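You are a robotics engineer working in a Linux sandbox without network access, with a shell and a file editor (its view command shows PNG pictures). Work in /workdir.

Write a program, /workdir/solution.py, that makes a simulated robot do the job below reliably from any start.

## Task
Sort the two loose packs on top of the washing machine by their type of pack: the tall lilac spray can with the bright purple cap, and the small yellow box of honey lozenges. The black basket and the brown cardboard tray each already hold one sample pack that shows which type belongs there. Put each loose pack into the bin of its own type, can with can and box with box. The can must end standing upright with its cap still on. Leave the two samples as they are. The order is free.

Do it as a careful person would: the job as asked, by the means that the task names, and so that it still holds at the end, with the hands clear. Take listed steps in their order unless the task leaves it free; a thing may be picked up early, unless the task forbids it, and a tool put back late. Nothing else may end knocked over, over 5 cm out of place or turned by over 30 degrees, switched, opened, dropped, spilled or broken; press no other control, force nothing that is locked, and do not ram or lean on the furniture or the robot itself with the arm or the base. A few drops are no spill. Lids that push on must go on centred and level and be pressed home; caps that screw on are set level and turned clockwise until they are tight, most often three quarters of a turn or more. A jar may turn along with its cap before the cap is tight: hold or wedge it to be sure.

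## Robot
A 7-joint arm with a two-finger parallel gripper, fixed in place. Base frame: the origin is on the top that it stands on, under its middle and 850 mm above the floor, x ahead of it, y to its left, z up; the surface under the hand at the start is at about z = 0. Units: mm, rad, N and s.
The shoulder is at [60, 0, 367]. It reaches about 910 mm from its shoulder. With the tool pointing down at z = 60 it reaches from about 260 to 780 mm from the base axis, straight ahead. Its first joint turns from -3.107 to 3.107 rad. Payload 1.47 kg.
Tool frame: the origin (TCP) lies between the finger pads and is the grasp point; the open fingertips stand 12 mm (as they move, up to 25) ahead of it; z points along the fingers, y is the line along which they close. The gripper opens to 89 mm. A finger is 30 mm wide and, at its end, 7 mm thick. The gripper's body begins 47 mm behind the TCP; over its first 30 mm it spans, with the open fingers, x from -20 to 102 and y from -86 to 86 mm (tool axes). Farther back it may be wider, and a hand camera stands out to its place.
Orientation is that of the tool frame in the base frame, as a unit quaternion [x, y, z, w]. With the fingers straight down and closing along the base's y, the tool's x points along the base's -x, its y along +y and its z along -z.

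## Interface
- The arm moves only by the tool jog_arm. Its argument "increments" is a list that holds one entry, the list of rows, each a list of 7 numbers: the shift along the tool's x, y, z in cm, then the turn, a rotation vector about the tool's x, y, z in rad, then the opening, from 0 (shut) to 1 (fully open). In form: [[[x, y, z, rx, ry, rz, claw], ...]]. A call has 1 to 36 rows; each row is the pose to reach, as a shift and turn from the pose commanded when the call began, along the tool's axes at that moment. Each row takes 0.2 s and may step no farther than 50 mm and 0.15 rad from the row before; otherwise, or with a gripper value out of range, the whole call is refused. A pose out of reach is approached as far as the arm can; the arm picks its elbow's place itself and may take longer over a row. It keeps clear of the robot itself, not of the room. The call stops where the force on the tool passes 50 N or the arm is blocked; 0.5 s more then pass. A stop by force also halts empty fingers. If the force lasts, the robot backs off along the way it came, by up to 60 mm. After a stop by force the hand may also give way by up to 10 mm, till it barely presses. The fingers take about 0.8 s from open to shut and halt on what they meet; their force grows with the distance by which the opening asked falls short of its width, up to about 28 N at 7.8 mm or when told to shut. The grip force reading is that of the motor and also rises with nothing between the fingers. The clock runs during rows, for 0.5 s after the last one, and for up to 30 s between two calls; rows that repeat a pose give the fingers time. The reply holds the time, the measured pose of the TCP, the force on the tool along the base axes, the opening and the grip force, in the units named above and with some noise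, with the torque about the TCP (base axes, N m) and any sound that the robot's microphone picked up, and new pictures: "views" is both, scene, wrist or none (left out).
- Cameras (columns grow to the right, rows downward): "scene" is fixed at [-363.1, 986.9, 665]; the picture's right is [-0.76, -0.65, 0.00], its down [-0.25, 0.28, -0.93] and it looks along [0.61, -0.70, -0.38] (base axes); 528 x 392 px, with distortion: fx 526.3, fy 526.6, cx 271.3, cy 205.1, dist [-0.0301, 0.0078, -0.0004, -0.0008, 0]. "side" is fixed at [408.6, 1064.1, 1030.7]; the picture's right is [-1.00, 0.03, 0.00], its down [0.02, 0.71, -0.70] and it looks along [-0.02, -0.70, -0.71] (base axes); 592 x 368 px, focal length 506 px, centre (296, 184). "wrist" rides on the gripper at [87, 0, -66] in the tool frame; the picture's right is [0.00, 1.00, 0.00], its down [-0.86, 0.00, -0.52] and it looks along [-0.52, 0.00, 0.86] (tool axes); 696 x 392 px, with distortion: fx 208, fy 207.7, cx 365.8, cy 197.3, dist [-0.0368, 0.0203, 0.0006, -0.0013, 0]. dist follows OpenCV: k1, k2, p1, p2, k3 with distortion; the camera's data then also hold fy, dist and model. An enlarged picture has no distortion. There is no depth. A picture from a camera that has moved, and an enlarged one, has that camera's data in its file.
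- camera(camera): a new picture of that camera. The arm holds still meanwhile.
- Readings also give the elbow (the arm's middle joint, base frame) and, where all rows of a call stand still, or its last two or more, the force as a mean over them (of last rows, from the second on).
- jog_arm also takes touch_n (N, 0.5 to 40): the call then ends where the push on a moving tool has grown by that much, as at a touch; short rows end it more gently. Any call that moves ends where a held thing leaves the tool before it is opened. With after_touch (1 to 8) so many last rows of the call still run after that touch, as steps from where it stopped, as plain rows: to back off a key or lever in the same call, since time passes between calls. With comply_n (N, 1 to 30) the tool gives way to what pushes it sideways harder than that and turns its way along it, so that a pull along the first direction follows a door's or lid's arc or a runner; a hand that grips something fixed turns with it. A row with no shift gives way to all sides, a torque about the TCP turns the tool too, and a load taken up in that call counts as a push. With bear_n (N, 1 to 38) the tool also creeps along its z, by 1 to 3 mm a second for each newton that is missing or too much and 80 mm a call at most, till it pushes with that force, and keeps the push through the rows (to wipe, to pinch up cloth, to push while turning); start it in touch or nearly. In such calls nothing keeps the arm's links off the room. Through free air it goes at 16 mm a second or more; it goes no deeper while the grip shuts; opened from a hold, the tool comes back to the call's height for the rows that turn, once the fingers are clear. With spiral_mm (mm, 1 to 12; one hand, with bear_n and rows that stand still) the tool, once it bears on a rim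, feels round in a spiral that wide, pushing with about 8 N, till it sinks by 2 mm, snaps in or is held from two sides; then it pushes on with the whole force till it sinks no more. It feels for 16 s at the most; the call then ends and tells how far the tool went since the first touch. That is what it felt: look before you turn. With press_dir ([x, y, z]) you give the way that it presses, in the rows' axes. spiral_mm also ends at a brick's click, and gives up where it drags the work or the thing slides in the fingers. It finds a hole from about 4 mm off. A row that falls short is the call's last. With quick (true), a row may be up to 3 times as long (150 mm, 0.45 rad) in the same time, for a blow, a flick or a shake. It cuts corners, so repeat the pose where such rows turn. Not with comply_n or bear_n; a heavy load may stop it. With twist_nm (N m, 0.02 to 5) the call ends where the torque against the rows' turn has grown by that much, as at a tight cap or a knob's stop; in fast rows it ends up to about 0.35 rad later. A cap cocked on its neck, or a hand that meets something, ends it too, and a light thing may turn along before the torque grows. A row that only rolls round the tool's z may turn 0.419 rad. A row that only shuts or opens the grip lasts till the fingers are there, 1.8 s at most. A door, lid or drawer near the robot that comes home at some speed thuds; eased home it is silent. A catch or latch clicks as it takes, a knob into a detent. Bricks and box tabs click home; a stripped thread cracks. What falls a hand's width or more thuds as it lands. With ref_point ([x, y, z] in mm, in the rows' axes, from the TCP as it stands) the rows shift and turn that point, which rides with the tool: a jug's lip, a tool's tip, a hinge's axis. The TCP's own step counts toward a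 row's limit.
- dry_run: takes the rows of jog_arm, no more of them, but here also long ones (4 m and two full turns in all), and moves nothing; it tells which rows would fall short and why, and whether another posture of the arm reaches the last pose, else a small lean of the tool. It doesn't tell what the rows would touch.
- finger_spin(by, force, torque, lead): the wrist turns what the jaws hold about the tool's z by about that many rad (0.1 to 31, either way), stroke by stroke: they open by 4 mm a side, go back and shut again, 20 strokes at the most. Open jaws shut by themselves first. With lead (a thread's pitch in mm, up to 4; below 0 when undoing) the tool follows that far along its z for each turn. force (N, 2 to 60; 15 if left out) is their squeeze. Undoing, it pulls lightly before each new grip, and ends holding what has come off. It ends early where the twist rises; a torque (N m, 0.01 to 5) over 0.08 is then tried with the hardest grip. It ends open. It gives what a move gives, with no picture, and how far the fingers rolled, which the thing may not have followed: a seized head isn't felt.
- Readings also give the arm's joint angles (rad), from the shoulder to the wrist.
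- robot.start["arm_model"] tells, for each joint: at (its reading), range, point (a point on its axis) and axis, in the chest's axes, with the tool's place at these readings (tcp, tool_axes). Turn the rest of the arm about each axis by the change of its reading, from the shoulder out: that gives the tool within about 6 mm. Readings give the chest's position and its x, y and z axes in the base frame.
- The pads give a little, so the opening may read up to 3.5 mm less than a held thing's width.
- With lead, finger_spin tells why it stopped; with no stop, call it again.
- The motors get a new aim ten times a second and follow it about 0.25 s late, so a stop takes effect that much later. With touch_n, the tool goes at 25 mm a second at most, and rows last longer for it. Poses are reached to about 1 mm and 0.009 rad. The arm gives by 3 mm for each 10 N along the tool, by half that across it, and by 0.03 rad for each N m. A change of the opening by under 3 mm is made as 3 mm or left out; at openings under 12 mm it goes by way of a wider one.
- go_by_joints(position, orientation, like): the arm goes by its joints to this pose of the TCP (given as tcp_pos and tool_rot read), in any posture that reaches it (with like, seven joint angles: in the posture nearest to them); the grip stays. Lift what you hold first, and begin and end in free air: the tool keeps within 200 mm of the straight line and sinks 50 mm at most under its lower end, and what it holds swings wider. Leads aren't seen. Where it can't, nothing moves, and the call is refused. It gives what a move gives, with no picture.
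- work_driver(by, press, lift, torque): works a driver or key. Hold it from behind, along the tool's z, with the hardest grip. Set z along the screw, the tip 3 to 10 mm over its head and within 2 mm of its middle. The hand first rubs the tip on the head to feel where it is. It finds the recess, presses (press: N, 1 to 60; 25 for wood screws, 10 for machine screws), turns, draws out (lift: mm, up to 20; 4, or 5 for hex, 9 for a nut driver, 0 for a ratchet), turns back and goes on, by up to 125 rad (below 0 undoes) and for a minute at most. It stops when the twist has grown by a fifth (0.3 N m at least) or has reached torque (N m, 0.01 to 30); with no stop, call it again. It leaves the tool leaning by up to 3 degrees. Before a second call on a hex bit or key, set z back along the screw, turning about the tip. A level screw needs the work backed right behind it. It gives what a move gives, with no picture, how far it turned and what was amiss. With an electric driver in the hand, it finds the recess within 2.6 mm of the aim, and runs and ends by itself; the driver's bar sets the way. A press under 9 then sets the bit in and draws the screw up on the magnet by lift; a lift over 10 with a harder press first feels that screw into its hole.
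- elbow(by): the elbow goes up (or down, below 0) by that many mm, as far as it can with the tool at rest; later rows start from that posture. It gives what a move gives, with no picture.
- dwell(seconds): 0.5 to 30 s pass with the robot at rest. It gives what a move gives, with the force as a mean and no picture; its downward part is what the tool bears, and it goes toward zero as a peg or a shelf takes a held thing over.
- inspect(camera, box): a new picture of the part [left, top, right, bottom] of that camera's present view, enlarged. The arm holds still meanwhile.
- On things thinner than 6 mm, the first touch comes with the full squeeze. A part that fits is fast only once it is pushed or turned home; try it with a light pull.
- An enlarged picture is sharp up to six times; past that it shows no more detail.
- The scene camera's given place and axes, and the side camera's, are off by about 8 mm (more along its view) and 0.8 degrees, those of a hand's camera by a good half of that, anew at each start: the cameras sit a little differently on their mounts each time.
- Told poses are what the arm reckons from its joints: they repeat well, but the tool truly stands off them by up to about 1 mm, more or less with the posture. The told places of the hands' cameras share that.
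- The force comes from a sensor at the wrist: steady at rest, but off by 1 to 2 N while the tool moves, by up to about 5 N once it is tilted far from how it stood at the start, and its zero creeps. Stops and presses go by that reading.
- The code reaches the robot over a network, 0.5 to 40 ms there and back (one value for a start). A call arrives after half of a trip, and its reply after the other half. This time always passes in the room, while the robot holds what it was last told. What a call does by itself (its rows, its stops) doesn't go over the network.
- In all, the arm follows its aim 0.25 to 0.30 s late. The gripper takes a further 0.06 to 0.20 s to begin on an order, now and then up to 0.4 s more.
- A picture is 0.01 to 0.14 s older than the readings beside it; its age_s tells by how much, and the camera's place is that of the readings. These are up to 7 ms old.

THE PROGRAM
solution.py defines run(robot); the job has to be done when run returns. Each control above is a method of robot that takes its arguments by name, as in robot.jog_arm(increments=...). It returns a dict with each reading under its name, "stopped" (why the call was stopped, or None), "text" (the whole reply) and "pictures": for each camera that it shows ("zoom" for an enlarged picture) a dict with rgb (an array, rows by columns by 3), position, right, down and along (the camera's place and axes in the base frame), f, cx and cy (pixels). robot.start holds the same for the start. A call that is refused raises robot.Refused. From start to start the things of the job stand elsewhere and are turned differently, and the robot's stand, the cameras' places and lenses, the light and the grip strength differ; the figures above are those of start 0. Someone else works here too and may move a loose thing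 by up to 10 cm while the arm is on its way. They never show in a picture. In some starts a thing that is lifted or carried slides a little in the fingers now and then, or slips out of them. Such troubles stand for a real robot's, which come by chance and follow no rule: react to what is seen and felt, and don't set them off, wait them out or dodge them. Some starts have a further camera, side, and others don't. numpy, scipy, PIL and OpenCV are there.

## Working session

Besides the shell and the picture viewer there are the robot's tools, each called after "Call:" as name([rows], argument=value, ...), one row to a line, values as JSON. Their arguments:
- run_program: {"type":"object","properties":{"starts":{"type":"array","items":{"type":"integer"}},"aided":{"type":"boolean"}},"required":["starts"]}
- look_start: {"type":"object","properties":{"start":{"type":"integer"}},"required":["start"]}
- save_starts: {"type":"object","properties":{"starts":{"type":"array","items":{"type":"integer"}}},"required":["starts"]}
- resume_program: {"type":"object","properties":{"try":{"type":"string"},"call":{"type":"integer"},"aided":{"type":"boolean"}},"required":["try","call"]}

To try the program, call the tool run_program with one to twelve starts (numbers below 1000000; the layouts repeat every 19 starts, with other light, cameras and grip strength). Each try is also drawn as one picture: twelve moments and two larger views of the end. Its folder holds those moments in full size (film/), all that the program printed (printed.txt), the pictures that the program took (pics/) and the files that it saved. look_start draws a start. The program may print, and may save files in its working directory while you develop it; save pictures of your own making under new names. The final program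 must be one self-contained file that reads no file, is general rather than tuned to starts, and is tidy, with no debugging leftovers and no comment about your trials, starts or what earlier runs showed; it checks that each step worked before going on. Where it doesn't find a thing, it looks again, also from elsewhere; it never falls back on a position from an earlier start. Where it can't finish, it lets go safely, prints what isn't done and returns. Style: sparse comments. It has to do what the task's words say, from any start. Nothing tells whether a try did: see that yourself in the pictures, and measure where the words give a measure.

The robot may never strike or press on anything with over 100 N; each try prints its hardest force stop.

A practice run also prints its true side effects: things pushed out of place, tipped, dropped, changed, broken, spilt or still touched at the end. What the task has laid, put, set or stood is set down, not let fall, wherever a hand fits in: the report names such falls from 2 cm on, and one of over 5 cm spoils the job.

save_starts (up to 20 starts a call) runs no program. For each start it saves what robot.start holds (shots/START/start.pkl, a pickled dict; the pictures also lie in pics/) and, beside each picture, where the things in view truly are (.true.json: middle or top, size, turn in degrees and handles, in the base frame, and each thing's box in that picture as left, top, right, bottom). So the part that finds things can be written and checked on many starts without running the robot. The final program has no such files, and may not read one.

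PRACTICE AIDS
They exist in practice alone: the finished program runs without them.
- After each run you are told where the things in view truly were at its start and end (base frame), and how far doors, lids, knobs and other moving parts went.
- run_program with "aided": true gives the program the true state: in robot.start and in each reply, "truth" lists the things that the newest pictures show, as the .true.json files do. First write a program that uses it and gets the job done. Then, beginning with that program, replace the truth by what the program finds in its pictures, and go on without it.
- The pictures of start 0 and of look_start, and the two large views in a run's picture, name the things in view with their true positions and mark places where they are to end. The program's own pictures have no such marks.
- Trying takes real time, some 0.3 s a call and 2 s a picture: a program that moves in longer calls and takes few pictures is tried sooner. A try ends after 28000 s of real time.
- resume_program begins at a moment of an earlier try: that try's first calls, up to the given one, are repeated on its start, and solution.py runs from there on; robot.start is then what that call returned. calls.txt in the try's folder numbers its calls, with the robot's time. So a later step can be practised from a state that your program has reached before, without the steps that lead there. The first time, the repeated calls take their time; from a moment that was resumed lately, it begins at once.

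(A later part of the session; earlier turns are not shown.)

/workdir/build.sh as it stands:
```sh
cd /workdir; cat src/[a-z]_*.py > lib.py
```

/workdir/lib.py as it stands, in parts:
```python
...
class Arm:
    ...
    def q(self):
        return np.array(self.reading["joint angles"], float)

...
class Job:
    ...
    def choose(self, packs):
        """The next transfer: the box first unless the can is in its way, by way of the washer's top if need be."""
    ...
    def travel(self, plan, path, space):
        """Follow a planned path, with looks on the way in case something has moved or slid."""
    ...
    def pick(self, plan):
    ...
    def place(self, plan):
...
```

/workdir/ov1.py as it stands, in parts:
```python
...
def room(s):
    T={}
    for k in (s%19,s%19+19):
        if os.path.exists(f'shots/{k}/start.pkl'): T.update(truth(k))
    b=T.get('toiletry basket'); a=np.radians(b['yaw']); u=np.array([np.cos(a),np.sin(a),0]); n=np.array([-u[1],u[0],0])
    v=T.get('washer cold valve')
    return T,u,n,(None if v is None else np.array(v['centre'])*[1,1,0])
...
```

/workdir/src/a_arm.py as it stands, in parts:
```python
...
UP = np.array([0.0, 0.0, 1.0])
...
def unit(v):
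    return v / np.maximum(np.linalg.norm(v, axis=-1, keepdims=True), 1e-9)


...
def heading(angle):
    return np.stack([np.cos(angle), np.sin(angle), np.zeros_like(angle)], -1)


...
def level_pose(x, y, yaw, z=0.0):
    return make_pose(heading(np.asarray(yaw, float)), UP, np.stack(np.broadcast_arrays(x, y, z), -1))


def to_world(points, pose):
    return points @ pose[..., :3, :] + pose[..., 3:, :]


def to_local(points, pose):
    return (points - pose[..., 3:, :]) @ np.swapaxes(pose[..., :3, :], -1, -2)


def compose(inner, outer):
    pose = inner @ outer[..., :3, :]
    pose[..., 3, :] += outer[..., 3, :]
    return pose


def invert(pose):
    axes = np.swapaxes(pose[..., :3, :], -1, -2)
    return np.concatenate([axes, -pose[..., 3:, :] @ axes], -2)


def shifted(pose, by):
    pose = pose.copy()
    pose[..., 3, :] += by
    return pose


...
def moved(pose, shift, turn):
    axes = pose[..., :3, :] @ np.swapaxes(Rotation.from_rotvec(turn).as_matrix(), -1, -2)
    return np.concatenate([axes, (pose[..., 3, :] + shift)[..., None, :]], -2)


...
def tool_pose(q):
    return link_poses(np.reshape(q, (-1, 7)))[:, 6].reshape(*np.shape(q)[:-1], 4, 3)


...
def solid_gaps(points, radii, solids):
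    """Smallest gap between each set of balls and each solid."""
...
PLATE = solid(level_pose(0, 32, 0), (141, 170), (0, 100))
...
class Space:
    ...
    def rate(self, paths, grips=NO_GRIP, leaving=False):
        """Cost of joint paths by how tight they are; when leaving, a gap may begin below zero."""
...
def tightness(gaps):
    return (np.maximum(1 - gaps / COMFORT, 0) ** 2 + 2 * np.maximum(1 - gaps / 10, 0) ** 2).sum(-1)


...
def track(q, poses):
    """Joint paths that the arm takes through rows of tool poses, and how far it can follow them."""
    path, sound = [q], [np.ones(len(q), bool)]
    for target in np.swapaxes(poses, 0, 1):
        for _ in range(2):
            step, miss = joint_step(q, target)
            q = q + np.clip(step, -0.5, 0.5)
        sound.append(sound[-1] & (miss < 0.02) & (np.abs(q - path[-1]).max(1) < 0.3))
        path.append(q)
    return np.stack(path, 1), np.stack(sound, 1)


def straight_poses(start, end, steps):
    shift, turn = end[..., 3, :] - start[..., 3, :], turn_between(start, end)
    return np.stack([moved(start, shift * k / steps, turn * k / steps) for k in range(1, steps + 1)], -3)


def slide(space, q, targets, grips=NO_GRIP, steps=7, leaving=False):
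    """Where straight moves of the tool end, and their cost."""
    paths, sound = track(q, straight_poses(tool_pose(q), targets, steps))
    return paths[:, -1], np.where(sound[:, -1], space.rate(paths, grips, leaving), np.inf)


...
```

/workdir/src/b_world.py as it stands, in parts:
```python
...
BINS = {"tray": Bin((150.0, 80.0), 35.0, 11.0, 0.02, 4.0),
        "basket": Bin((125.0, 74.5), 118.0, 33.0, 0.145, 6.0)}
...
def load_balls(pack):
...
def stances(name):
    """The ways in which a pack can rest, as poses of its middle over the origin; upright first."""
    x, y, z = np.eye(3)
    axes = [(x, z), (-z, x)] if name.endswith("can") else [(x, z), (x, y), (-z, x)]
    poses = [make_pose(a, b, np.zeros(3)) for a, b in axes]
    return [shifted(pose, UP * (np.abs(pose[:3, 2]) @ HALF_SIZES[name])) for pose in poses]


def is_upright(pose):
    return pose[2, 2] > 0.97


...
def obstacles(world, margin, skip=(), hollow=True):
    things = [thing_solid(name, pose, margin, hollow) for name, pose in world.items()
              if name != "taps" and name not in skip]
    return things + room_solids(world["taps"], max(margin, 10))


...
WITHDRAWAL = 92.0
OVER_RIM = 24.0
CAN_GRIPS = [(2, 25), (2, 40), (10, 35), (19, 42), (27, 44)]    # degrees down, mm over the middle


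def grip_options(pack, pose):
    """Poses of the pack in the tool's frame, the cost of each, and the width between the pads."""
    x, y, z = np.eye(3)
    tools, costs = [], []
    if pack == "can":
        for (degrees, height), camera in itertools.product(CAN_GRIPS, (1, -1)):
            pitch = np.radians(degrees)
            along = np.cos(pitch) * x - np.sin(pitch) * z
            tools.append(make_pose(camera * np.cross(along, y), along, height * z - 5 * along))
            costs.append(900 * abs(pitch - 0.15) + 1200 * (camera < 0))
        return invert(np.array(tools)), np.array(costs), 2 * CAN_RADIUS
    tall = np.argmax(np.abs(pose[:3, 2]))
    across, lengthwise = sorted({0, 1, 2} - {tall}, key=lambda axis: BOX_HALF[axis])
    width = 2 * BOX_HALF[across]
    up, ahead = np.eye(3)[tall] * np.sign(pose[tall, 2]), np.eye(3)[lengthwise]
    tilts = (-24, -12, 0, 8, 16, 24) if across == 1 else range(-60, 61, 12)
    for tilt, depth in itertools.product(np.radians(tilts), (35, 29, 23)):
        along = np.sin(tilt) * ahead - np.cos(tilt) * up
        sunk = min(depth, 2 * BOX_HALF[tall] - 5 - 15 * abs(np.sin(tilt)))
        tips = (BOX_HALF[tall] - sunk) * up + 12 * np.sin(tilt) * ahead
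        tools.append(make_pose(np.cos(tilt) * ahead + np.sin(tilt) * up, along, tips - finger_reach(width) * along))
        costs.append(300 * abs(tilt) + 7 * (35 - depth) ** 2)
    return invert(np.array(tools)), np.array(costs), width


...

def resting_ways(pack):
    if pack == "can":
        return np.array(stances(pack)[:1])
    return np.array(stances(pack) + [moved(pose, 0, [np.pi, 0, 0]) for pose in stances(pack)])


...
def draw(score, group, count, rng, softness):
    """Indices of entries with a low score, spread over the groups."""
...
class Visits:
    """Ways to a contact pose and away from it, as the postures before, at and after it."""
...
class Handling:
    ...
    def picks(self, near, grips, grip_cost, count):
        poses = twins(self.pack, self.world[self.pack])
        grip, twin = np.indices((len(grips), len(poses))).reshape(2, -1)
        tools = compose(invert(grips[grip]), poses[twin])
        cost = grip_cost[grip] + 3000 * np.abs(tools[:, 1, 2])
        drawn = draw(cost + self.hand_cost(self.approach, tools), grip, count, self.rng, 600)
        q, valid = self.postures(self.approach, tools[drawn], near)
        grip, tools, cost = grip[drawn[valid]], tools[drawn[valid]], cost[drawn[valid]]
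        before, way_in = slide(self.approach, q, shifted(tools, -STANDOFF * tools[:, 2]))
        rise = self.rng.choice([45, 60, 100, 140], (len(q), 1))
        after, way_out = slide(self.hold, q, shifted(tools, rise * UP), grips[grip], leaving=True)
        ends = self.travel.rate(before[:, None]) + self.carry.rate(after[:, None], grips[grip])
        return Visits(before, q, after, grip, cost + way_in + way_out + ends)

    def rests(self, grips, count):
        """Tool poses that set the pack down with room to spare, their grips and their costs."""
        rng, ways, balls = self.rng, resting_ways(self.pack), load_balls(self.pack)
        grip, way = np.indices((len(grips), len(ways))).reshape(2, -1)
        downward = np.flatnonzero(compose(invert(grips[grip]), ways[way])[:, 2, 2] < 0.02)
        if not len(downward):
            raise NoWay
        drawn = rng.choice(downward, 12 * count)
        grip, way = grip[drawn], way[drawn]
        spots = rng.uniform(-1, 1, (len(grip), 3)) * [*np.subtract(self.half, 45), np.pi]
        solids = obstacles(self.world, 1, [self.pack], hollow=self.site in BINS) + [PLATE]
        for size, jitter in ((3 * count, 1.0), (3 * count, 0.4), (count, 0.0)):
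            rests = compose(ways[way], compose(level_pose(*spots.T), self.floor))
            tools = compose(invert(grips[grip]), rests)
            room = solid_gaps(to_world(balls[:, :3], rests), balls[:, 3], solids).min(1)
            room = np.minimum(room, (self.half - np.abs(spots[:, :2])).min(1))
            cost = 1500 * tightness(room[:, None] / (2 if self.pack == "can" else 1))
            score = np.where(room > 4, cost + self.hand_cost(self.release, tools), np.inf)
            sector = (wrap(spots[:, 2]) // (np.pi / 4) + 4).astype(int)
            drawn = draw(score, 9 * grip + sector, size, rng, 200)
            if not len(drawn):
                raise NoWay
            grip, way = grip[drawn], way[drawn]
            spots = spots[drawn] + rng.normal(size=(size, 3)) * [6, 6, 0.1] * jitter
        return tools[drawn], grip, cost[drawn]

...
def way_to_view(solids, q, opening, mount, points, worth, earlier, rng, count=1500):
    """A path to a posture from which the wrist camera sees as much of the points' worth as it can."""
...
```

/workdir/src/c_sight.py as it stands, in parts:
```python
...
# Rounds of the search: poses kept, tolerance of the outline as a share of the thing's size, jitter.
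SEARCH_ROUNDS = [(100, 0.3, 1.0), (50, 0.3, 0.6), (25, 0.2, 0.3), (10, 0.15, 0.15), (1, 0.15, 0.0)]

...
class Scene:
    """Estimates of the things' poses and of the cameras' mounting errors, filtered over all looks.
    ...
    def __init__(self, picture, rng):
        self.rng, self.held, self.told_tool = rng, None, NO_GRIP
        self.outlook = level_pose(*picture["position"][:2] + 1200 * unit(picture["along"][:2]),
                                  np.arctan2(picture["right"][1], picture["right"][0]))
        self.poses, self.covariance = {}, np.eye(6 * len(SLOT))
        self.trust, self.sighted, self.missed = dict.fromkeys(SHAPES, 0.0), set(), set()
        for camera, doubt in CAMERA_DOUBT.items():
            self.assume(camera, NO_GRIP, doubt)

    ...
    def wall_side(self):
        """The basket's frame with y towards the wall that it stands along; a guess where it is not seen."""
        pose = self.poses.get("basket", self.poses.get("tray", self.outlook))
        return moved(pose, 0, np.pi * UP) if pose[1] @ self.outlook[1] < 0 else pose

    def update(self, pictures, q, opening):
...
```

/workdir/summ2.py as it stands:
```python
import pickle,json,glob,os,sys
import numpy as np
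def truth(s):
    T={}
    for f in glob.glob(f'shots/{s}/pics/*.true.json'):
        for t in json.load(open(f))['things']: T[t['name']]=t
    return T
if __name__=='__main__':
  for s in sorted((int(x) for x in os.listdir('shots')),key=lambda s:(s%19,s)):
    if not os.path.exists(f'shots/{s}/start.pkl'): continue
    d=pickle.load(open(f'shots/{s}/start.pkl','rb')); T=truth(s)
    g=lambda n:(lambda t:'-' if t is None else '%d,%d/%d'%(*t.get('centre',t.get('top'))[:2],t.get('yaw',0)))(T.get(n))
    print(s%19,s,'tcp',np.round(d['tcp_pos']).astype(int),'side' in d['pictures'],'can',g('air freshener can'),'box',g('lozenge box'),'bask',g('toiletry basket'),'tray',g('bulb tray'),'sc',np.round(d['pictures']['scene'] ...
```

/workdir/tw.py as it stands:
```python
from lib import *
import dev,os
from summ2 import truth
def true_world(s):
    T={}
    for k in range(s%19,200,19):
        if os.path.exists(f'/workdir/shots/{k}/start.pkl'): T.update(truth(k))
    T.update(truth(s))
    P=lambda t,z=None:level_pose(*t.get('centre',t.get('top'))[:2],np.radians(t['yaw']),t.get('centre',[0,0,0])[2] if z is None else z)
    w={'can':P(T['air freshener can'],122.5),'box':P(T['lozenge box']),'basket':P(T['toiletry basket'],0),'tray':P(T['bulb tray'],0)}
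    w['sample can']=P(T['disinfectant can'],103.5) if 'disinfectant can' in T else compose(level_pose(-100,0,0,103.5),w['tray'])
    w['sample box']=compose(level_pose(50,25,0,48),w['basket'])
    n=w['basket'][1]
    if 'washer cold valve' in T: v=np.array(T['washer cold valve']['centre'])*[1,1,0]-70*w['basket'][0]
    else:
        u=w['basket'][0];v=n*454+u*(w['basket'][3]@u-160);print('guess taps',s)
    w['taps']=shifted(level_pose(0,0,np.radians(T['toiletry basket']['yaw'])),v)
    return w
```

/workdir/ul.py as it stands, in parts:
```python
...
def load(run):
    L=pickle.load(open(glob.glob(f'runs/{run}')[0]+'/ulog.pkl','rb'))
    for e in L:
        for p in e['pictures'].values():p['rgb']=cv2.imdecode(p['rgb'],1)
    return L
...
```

```bash
cd /workdir && export OMP_NUM_THREADS=1 OPENBLAS_NUM_THREADS=1 && python - <<'E'
def rep(a,b):
    global s
    assert s.count(a)==1,(s.count(a),a)
    s=s.replace(a,b)
s=open('src/c_sight.py').read()
rep('''        self.outlook = level_pose(*picture["position"][:2] + 1200 * unit(picture["along"][:2]),
                                  np.arctan2(picture["right"][1], picture["right"][0]))
''','''        self.onlooker = np.array(picture["position"], float)
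''')
rep('''        """The basket's frame with y towards the wall that it stands along; a guess where it is not seen."""
        pose = self.poses.get("basket", self.poses.get("tray", self.outlook))
        return moved(pose, 0, np.pi * UP) if pose[1] @ self.outlook[1] < 0 else pose
''','''        """The basket's frame with y towards the wall, which is away from the robot, the camera and the packs."""
        world = self.world
        pose = world.get("basket", world.get("tray", level_pose(450, 0, np.pi / 2)))
        in_front = np.array([0 * UP, self.onlooker] + [world[pack][3] for pack in ("box", "can") if pack in world])
        return moved(pose, 0, np.pi * UP) if to_local(in_front, pose)[:, 1].clip(-200, 200).sum() > 0 else pose
''')
rep("SEARCH_ROUNDS = [(100, 0.3, 1.0), (50, 0.3, 0.6), (25, 0.2, 0.3), (10, 0.15, 0.15), (1, 0.15, 0.0)]",
    "SEARCH_ROUNDS = [(100, 0.3, 1.0), (50, 0.3, 0.8), (50, 0.25, 0.5), (25, 0.2, 0.3), (10, 0.15, 0.2), (5, 0.15, 0.1),\n                 (1, 0.15, 0.0)]")
open('src/c_sight.py','w').write(s)

s=open('src/b_world.py').read()
rep('''CAN_GRIPS = [(2, 25), (2, 40), (10, 35), (19, 42), (27, 44)]    # degrees down, mm over the middle
''','''# Degrees that the fingers point down, and mm over the can's middle; the further ones suit a lying can.
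CAN_GRIPS = [(2, 25), (2, 40), (10, 30), (19, 42), (27, 44)]
LYING_CAN_GRIPS = [(2, 5), (12, 10), (2, -20), (2, -50), (-20, 0), (-20, -40)]
''')
rep('''        for (degrees, height), camera in itertools.product(CAN_GRIPS, (1, -1)):
''','''        choices = CAN_GRIPS if is_upright(pose) else CAN_GRIPS + LYING_CAN_GRIPS
        for (degrees, height), camera in itertools.product(choices, (1, -1)):
''')
rep("costs.append(900 * abs(pitch - 0.15) + 1200 * (camera < 0))","costs.append(900 * abs(pitch - 0.15) + 1200 * (camera < 0) + 30 * max(25 - height, 0))")
rep('''def resting_ways(pack):
    if pack == "can":
        return np.array(stances(pack)[:1])
    return np.array(stances(pack) + [moved(pose, 0, [np.pi, 0, 0]) for pose in stances(pack)])
''','''def resting_ways(pack, site):
    """Poses in which the pack may be set down, and their costs; on the washer it is to be taken again."""
    if pack == "box":
        ways = np.array(stances(pack) + [moved(pose, 0, [np.pi, 0, 0]) for pose in stances(pack)])
        return ways, np.tile((0, 0 if site in BINS else 8000, 0), 2)
    upright, lying = stances(pack)
    ways = np.array([upright] if site in BINS else [upright, lying, moved(lying, 0, [np.pi, 0, 0])])
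    return ways, 8000 * (ways[:, 2, 2] < 0.5)
''')
rep('''        rise = self.rng.choice([45, 60, 100, 140], (len(q), 1))
        after, way_out = slide(self.hold, q, shifted(tools, rise * UP), grips[grip], leaving=True)
        ends = self.travel.rate(before[:, None]) + self.carry.rate(after[:, None], grips[grip])
        return Visits(before, q, after, grip, cost + way_in + way_out + ends)
''','''        slant = self.rng.choice([0, 0, 0.25, 0.7], len(q))
        lift = UP + slant[:, None] * heading(self.rng.uniform(-np.pi, np.pi, len(q)))
        lift *= self.rng.choice([45, 60, 100, 140], (len(q), 1))
        after, way_out = slide(self.hold, q, shifted(tools, lift), grips[grip], leaving=True)
        ends = self.travel.rate(before[:, None]) + self.carry.rate(after[:, None], grips[grip])
        return Visits(before, q, after, grip, cost + way_in + way_out + ends + 1500 * slant)
''')
rep('''        rng, ways, balls = self.rng, resting_ways(self.pack), load_balls(self.pack)
''','''        rng, balls = self.rng, load_balls(self.pack)
        ways, way_cost = resting_ways(self.pack, self.site)
''')
rep('''            cost = 1500 * tightness(room[:, None] / (2 if self.pack == "can" else 1))
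''','''            cost = way_cost[way] + 1500 * tightness(room[:, None] / ROOMINESS.get((self.pack, self.site), 3))
''')
rep('''OVER_RIM = 24.0
''','''OVER_RIM = 24.0
ROOMINESS = {("box", "basket"): 1, ("can", "tray"): 2}
''')
rep('''            drawn = draw(score, 9 * grip + sector, size, rng, 200)''','''            drawn = draw(score - way_cost[way], 9 * (len(ways) * grip + way) + sector, size, rng, 200)''')
open('src/b_world.py','w').write(s)
E
bash build.sh
cat > mc.py <<'E'
from tw import *
import sys,time,pickle,traceback,types
np.set_printoptions(suppress=True,precision=2,linewidth=170)
def case(k,pack):
    rng=np.random.default_rng(k);s=[x for x in range(19) if x!=2][k%18];w=true_world(s);b='tray' if pack=='can' else 'basket';B=load_balls(pack)
    if pack=='can':w['box']=compose(level_pose(-50,0,.8,39),w['basket'])
    sol=obstacles(w,-2,[pack],hollow=False)+[PLATE[:7]+(0,100)+PLATE[9:]]
    def ok(p):
        l=to_local(p[3:],w['taps'])[0];return solid_gaps(to_world(B[:,:3],p)[None],B[:,3],sol).min()>0 and abs(l[0])<285 and -565<l[1]
    while 1:
        c=w[pack][3]+rng.uniform(0,.8)*(w[b][3]-w[pack][3])+rng.normal(size=3)*(80 if pack=='can' else 45);p=compose(stances(pack)[1],level_pose(c[0],c[1],rng.uniform(-4,4)))
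        if ok(p):break
    if pack=='can' and rng.random()<.5:
        d=p[1]*rng.choice([-3,3])
        for i in range(50):
            if ok(shifted(p,d)):p=shifted(p,d)
    w[pack]=p;return s,w,b
def job(s,w,rng):
    j=Job.__new__(Job);j.rng=rng;j.scene=Scene({'position':[0,0,0]},rng);j.scene.poses=w;j.arm=types.SimpleNamespace(q=np.array(dev.load(s)['joint angles']));return j
if __name__=='__main__':
  pack=sys.argv[1]
  for k in map(int,sys.argv[2:]):
    s,w,b=case(k,pack);rng=np.random.default_rng(0);j=job(s,w,rng);o='';t=time.time()
    j.arm.q=way_to_view(obstacles(w,10,hollow=False),j.arm.q,89,np.array([[0,1,0],[-.855,0,-.519],[-.519,0,.855],[87,0,-66]]),np.array([w[pack][3]]),np.ones(1)*3000,[],rng)[0][-1]
    where=compose(w[pack],invert(w['taps']))[3,:2].round()
    for step in range(4):
        try:p=j.choose([pack])
        except NoWay:o+=' FAIL';break
        w[pack]=compose(p.grip,tool_pose(p.place.at));j.arm.q=p.place.after;o+=' %s%d %.0f(%.0f %.0f)'%(p.handling.site,np.argmax(np.abs(w[pack][:3,2])),p.cost,p.pick.cost,p.place.cost)
        if p.handling.site==b:break
    print(k,'s',s,where,o,'%.0fs'%(time.time()-t),flush=True)
E
(python mc.py can $(seq 0 17) > p1.txt 2>&1 & python mc.py box $(seq 0 17) > p2.txt 2>&1; wait); grep -v guess p1.txt p2.txt -h
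```

```text
0 s 0 [  27. -235.]  tray2 3084(2014 122) 10s
1 s 1 [ -74. -491.]  tray2 1423(646 147) 9s
2 s 3 [  -0. -344.]  tray2 1732(591 201) 9s
3 s 4 [ 190. -341.]  tray2 1993(682 243) 8s
4 s 5 [ -40. -561.]  tray2 1588(564 139) 9s
5 s 6 [  40. -481.]  tray2 1965(615 135) 8s
6 s 7 [ -41. -306.]  tray2 4399(3362 256) 9s
Traceback (most recent call last):
  File "/workdir/mc.py", line 24, in <module>
    j.arm.q=way_to_view(obstacles(w,10,hollow=False),j.arm.q,89,np.array([[0,1,0],[-.855,0,-.519],[-.519,0,.855],[87,0,-66]]),np.array([w[pack][3]]),np.ones(1)*3000,[],rng)[0][-1]
            ~~~~~~~~~~~^^^^^^^^^^^^^^^^^^^^^^^^^^^^^^^^^^^^^^^^^^^^^^^^^^^^^^^^^^^^^^^^^^^^^^^^^^^^^^^^^^^^^^^^^^^^^^^^^^^^^^^^^^^^^^^^^^^^^^^^^^^^^^^^^^^^^^^^^^^^^^^^^^^^^
  File "/workdir/lib.py", line 737, in way_to_view
    return paths[shortlist(cost[best] + path_cost, goals[best], 1)[0]], space
                 ~~~~~~~~~^^^^^^^^^^^^^^^^^^^^^^^^^^^^^^^^^^^^^^^^
  File "/workdir/lib.py", line 374, in shortlist
    raise NoWay
lib.NoWay: no clear motion was found
0 s 0 [ 186. -265.]  washer0 2437(1265 152) basket0 4034(1057 1992) 25s
1 s 1 [ 179. -415.]  washer0 3232(1997 252) basket0 2403(500 889) 26s
2 s 3 [ 149. -236.]  FAIL 0s
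3 s 4 [ 122. -401.]  washer0 4845(3583 214) basket0 3485(316 2204) 22s
4 s 5 [  93. -427.]  FAIL 0s
5 s 6 [ 230. -341.]  FAIL 0s
6 s 7 [ 151. -275.]  washer0 2577(1240 307) basket0 4149(504 2217) 23s
Traceback (most recent call last):
  File "/workdir/mc.py", line 24, in <module>
    j.arm.q=way_to_view(obstacles(w,10,hollow=False),j.arm.q,89,np.array([[0,1,0],[-.855,0,-.519],[-.519,0,.855],[87,0,-66]]),np.array([w[pack][3]]),np.ones(1)*3000,[],rng)[0][-1]
            ~~~~~~~~~~~^^^^^^^^^^^^^^^^^^^^^^^^^^^^^^^^^^^^^^^^^^^^^^^^^^^^^^^^^^^^^^^^^^^^^^^^^^^^^^^^^^^^^^^^^^^^^^^^^^^^^^^^^^^^^^^^^^^^^^^^^^^^^^^^^^^^^^^^^^^^^^^^^^^^^
  File "/workdir/lib.py", line 737, in way_to_view
    return paths[shortlist(cost[best] + path_cost, goals[best], 1)[0]], space
                 ~~~~~~~~~^^^^^^^^^^^^^^^^^^^^^^^^^^^^^^^^^^^^^^^^
  File "/workdir/lib.py", line 374, in shortlist
    raise NoWay
lib.NoWay: no clear motion was found
```

```bash
cd /workdir && export OMP_NUM_THREADS=1 OPENBLAS_NUM_THREADS=1 && python - <<'E'
s=open('mc.py').read()
i=s.index("    j.arm.q=way_to_view");j=s.index("    where=")
s=s[:i]+"""    for _ in range(2):
        T=way_out(w,None,j.arm.q,89,rng)
        if T is not None:j.arm.q=track(j.arm.q[None],straight_poses(tool_pose(j.arm.q),T,10)[None])[0][0,-1]
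    try:j.arm.q=way_to_view(obstacles(w,10,hollow=False),j.arm.q,89,np.array([[0,1,0],[-.855,0,-.519],[-.519,0,.855],[87,0,-66]]),np.array([w[pack][3]]),np.ones(1)*3000,[],rng)[0][-1]
    except NoWay:o+=' noview'
"""+s[j:]
open('mc.py','w').write(s)
E
(timeout 560 python mc.py can $(seq 7 44) > p1.txt 2>&1 & timeout 560 python mc.py box $(seq 7 30) > p2.txt 2>&1; wait); grep -v guess p1.txt p2.txt -h | sed 's/ *\[.*\] */ /' | paste -d'|' - -
```

```text
7 s 8 tray2 2939(837 263) 8s|8 s 9 tray2 1897(658 214) 9s
9 s 10 tray2 3818(2287 238) 9s|10 s 11 tray2 1697(648 187) 9s
11 s 12 tray2 1935(736 177) 9s|12 s 13 tray2 13275(10673 1327) 14s
13 s 14 tray2 1841(596 128) 9s|14 s 15 tray2 2211(964 126) 8s
15 s 16 tray2 2116(861 183) 9s|16 s 17 tray2 4382(3321 216) 9s
17 s 18 washer2 7343(5815 192) tray2 938(204 323) 30s|18 s 0 tray2 2043(982 255) 8s
19 s 1 tray2 4833(3617 242) 9s|20 s 3 tray2 3891(2593 143) 9s
21 s 4 tray2 12370(8091 2419) 12s|22 s 5 tray2 1563(570 137) 9s
23 s 6 tray2 4929(3825 139) 8s|24 s 7 tray2 1646(555 158) 8s
25 s 8 tray2 2097(683 200) 8s|26 s 9 tray2 5515(4228 274) 8s
27 s 10 tray2 7038(4869 350) 7s|28 s 11 tray2 4631(3319 132) 8s
29 s 12 tray2 1822(623 196) 8s|30 s 13 tray2 4927(2726 614) 7s
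31 s 14 tray2 4805(3677 254) 9s|32 s 15 tray2 4653(3357 138) 8s
33 s 16 tray2 1738(566 180) 9s|34 s 17 tray2 6653(5641 188) 8s
35 s 18 tray2 2562(1122 230) 8s|36 s 0 tray2 1801(631 134) 9s
37 s 1 tray2 3102(2181 153) 9s|38 s 3 tray2 1851(641 220) 10s
39 s 4 FAIL 0s|40 s 5 tray2 5960(4799 127) 9s
41 s 6 tray2 2199(729 166) 8s|42 s 7 tray2 1725(710 243) 9s
43 s 8 tray2 5627(4441 264) 9s|44 s 9 tray2 5553(4499 213) 9s
7 s 8 washer0 4683(2989 288) basket0 3396(540 1986) 20s|8 s 9 washer0 2316(1197 174) basket0 3754(402 2257) 29s
9 s 10 washer0 2614(1325 211) basket0 2583(282 1272) 27s|10 s 11 FAIL 0s
11 s 12 washer0 3410(1413 260) basket0 2661(489 1251) 25s|12 s 13 washer0 2595(1445 263) basket0 3679(239 2101) 22s
13 s 14 washer1 12557(2245 9392) washer0 2472(1088 350) basket0 2504(156 1078) 50s|14 s 15 washer1 11906(2133 9329) washer0 1932(1105 140) basket0 2348(226 1030) 45s
15 s 16 washer0 4583(2097 433) basket0 3207(1131 813) 23s|16 s 17 washer0 2342(1279 237) basket0 3787(571 2170) 24s
17 s 18 washer0 4548(3265 252) basket0 2752(657 810) 26s|18 s 0 washer0 2355(1170 230) basket0 3498(706 1841) 22s
19 s 1 washer0 2424(1298 282) basket0 2182(240 989) 26s|20 s 3 washer0 2622(1328 274) basket0 3703(794 1493) 25s
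21 s 4 washer0 2847(1470 130) basket0 3505(551 1976) 25s|22 s 5 washer0 2950(1631 273) basket0 2730(448 1015) 26s
23 s 6 washer0 2342(1243 156) basket0 3504(273 1490) 24s|24 s 7 FAIL 0s
25 s 8 washer1 12011(1950 9339) washer0 2200(1097 174) basket0 3354(262 2227) 45s|26 s 9 washer0 2337(1104 159) basket0 4659(516 2391) 24s
27 s 10 washer0 2242(1116 151) basket0 2298(328 1180) 27s|28 s 11 FAIL 0s
```

```bash
cd /workdir && ls && wc -l src/* && cat build.sh mk.sh tracing.txt
```

```text
a_arm.old
aided.py
an1.py
an2.py
an3.py
b_world.old
build.sh
carve.pkl
carve.py
carve2.py
carve3.py
col.py
d1.py
data.py
dev.py
exp1.py
exp2.py
gb.py
h1.py
h2.py
h3.py
iktest.py
kin.py
lay.py
lib.py
lt.py
lv.py
m1.png
m2.png
m3.png
m4.png
m5.png
mc.py
mk.sh
mkaided.py
mont.py
ov1.py
ov2.py
ov3.py
p1.txt
p2.txt
pdiag.py
pdiag_names.py
pics
ptest.py
runs
shots
shp.py
shp2.py
shp3.py
solution.py
sph.py
sq.py
src
st.py
start0
summ.py
summ2.py
tracing.txt
tw.py
ul.py
v10.py
v11.py
v7.py
v8.py
v9.py
vis.py
vox.pkl
  375 src/a_arm.py
  362 src/b_world.py
  440 src/c_sight.py
  111 src/d_motion.py
  268 src/e_job.py
 1556 total
cd /workdir; cat src/[a-z]_*.py > lib.py
cd /workdir; bash build.sh; (cat lib.py; sed "s/__NOSIDE__/${1:-0}/" tracing.txt) > solution.py; python -c "import solution"

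# ---- development tracing
import pickle as _pk,time as _tm
_LOG=[];_OUT=[]
def _p(*a):_OUT.append(' '.join(str(x) for x in a))
_look=Job.look;_upd=Scene.update
def _update(s,pics,q,w):
    import sys
    before=dict(s.poses);V=_upd(s,pics,q,w);tag=sys._getframe(2).f_code.co_name
    J={k:{**v,'rgb':cv2.imencode('.jpg',v['rgb'],[1,96,cv2.IMWRITE_JPEG_SAMPLING_FACTOR,cv2.IMWRITE_JPEG_SAMPLING_FACTOR_444])[1]} for k,v in pics.items()}
    _LOG.append(dict(tag=tag,q=q,width=w,pictures=J,held=s.held,before=before,poses=dict(s.poses),world=s.world,missed=set(s.missed),sighted=set(s.sighted)))
    ch=['%s%.0f'%(n,np.linalg.norm(s.poses[n][3]-before[n][3])) if n in before else '+'+n for n in SHAPES if n in s.poses and len(_LOG)>1 and (n not in before or np.linalg.norm(s.poses[n][3]-before[n][3])>5)]
    _p('look',len(_LOG)-1,tag,'tcp',tool_pose(q)[3].round(),'w',w,*ch,'missed',*s.missed,'unsighted',*(set(SHAPES)-s.sighted),('grip %s %s'%(s.poses[s.held][3].round(1),s.poses[s.held][2].round(2))) if s.held else '')
    return V
Scene.update=_update
_bp=Job.best_plan
def _best(s,pack,site,*a,**k):
    t=_tm.time();p=_bp(s,pack,site,*a,**k);_p('plan',pack,site,'%.0fs'%(_tm.time()-t),p and 'cost %.0f (%.0f %.0f)'%(p.cost,p.pick.cost,p.place.cost));return p
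Job.best_plan=_best
_jog=Arm.jog
def _j(a,poses,**o):
    r=_jog(a,poses,**o)
    if r or len(poses)==2 and np.allclose(poses[0],poses[1]):_p('  jog t',a.reading['time'],a.tool[3].round(1),'aim',poses[-1][3].round(1),'w',a.width,a.reading['grasp_force'],'f',a.reading['force'],(r or '')[:60])
    return r
Arm.jog=_j
_rc=Job.recover
def _rec(s):
    import sys,traceback;_p('!!',sys.exc_info()[1],[f.name for f in traceback.extract_tb(sys.exc_info()[2])][2:]);_rc(s)
Job.recover=_rec
_run=run
def run(robot):
    if __NOSIDE__:robot.start['pictures'].pop('side',None)
    try:_run(robot)
    finally:_pk.dump(_LOG,open('ulog.pkl','wb'));open('trace.txt','w').write('\n'.join(_OUT)+'\n')
```

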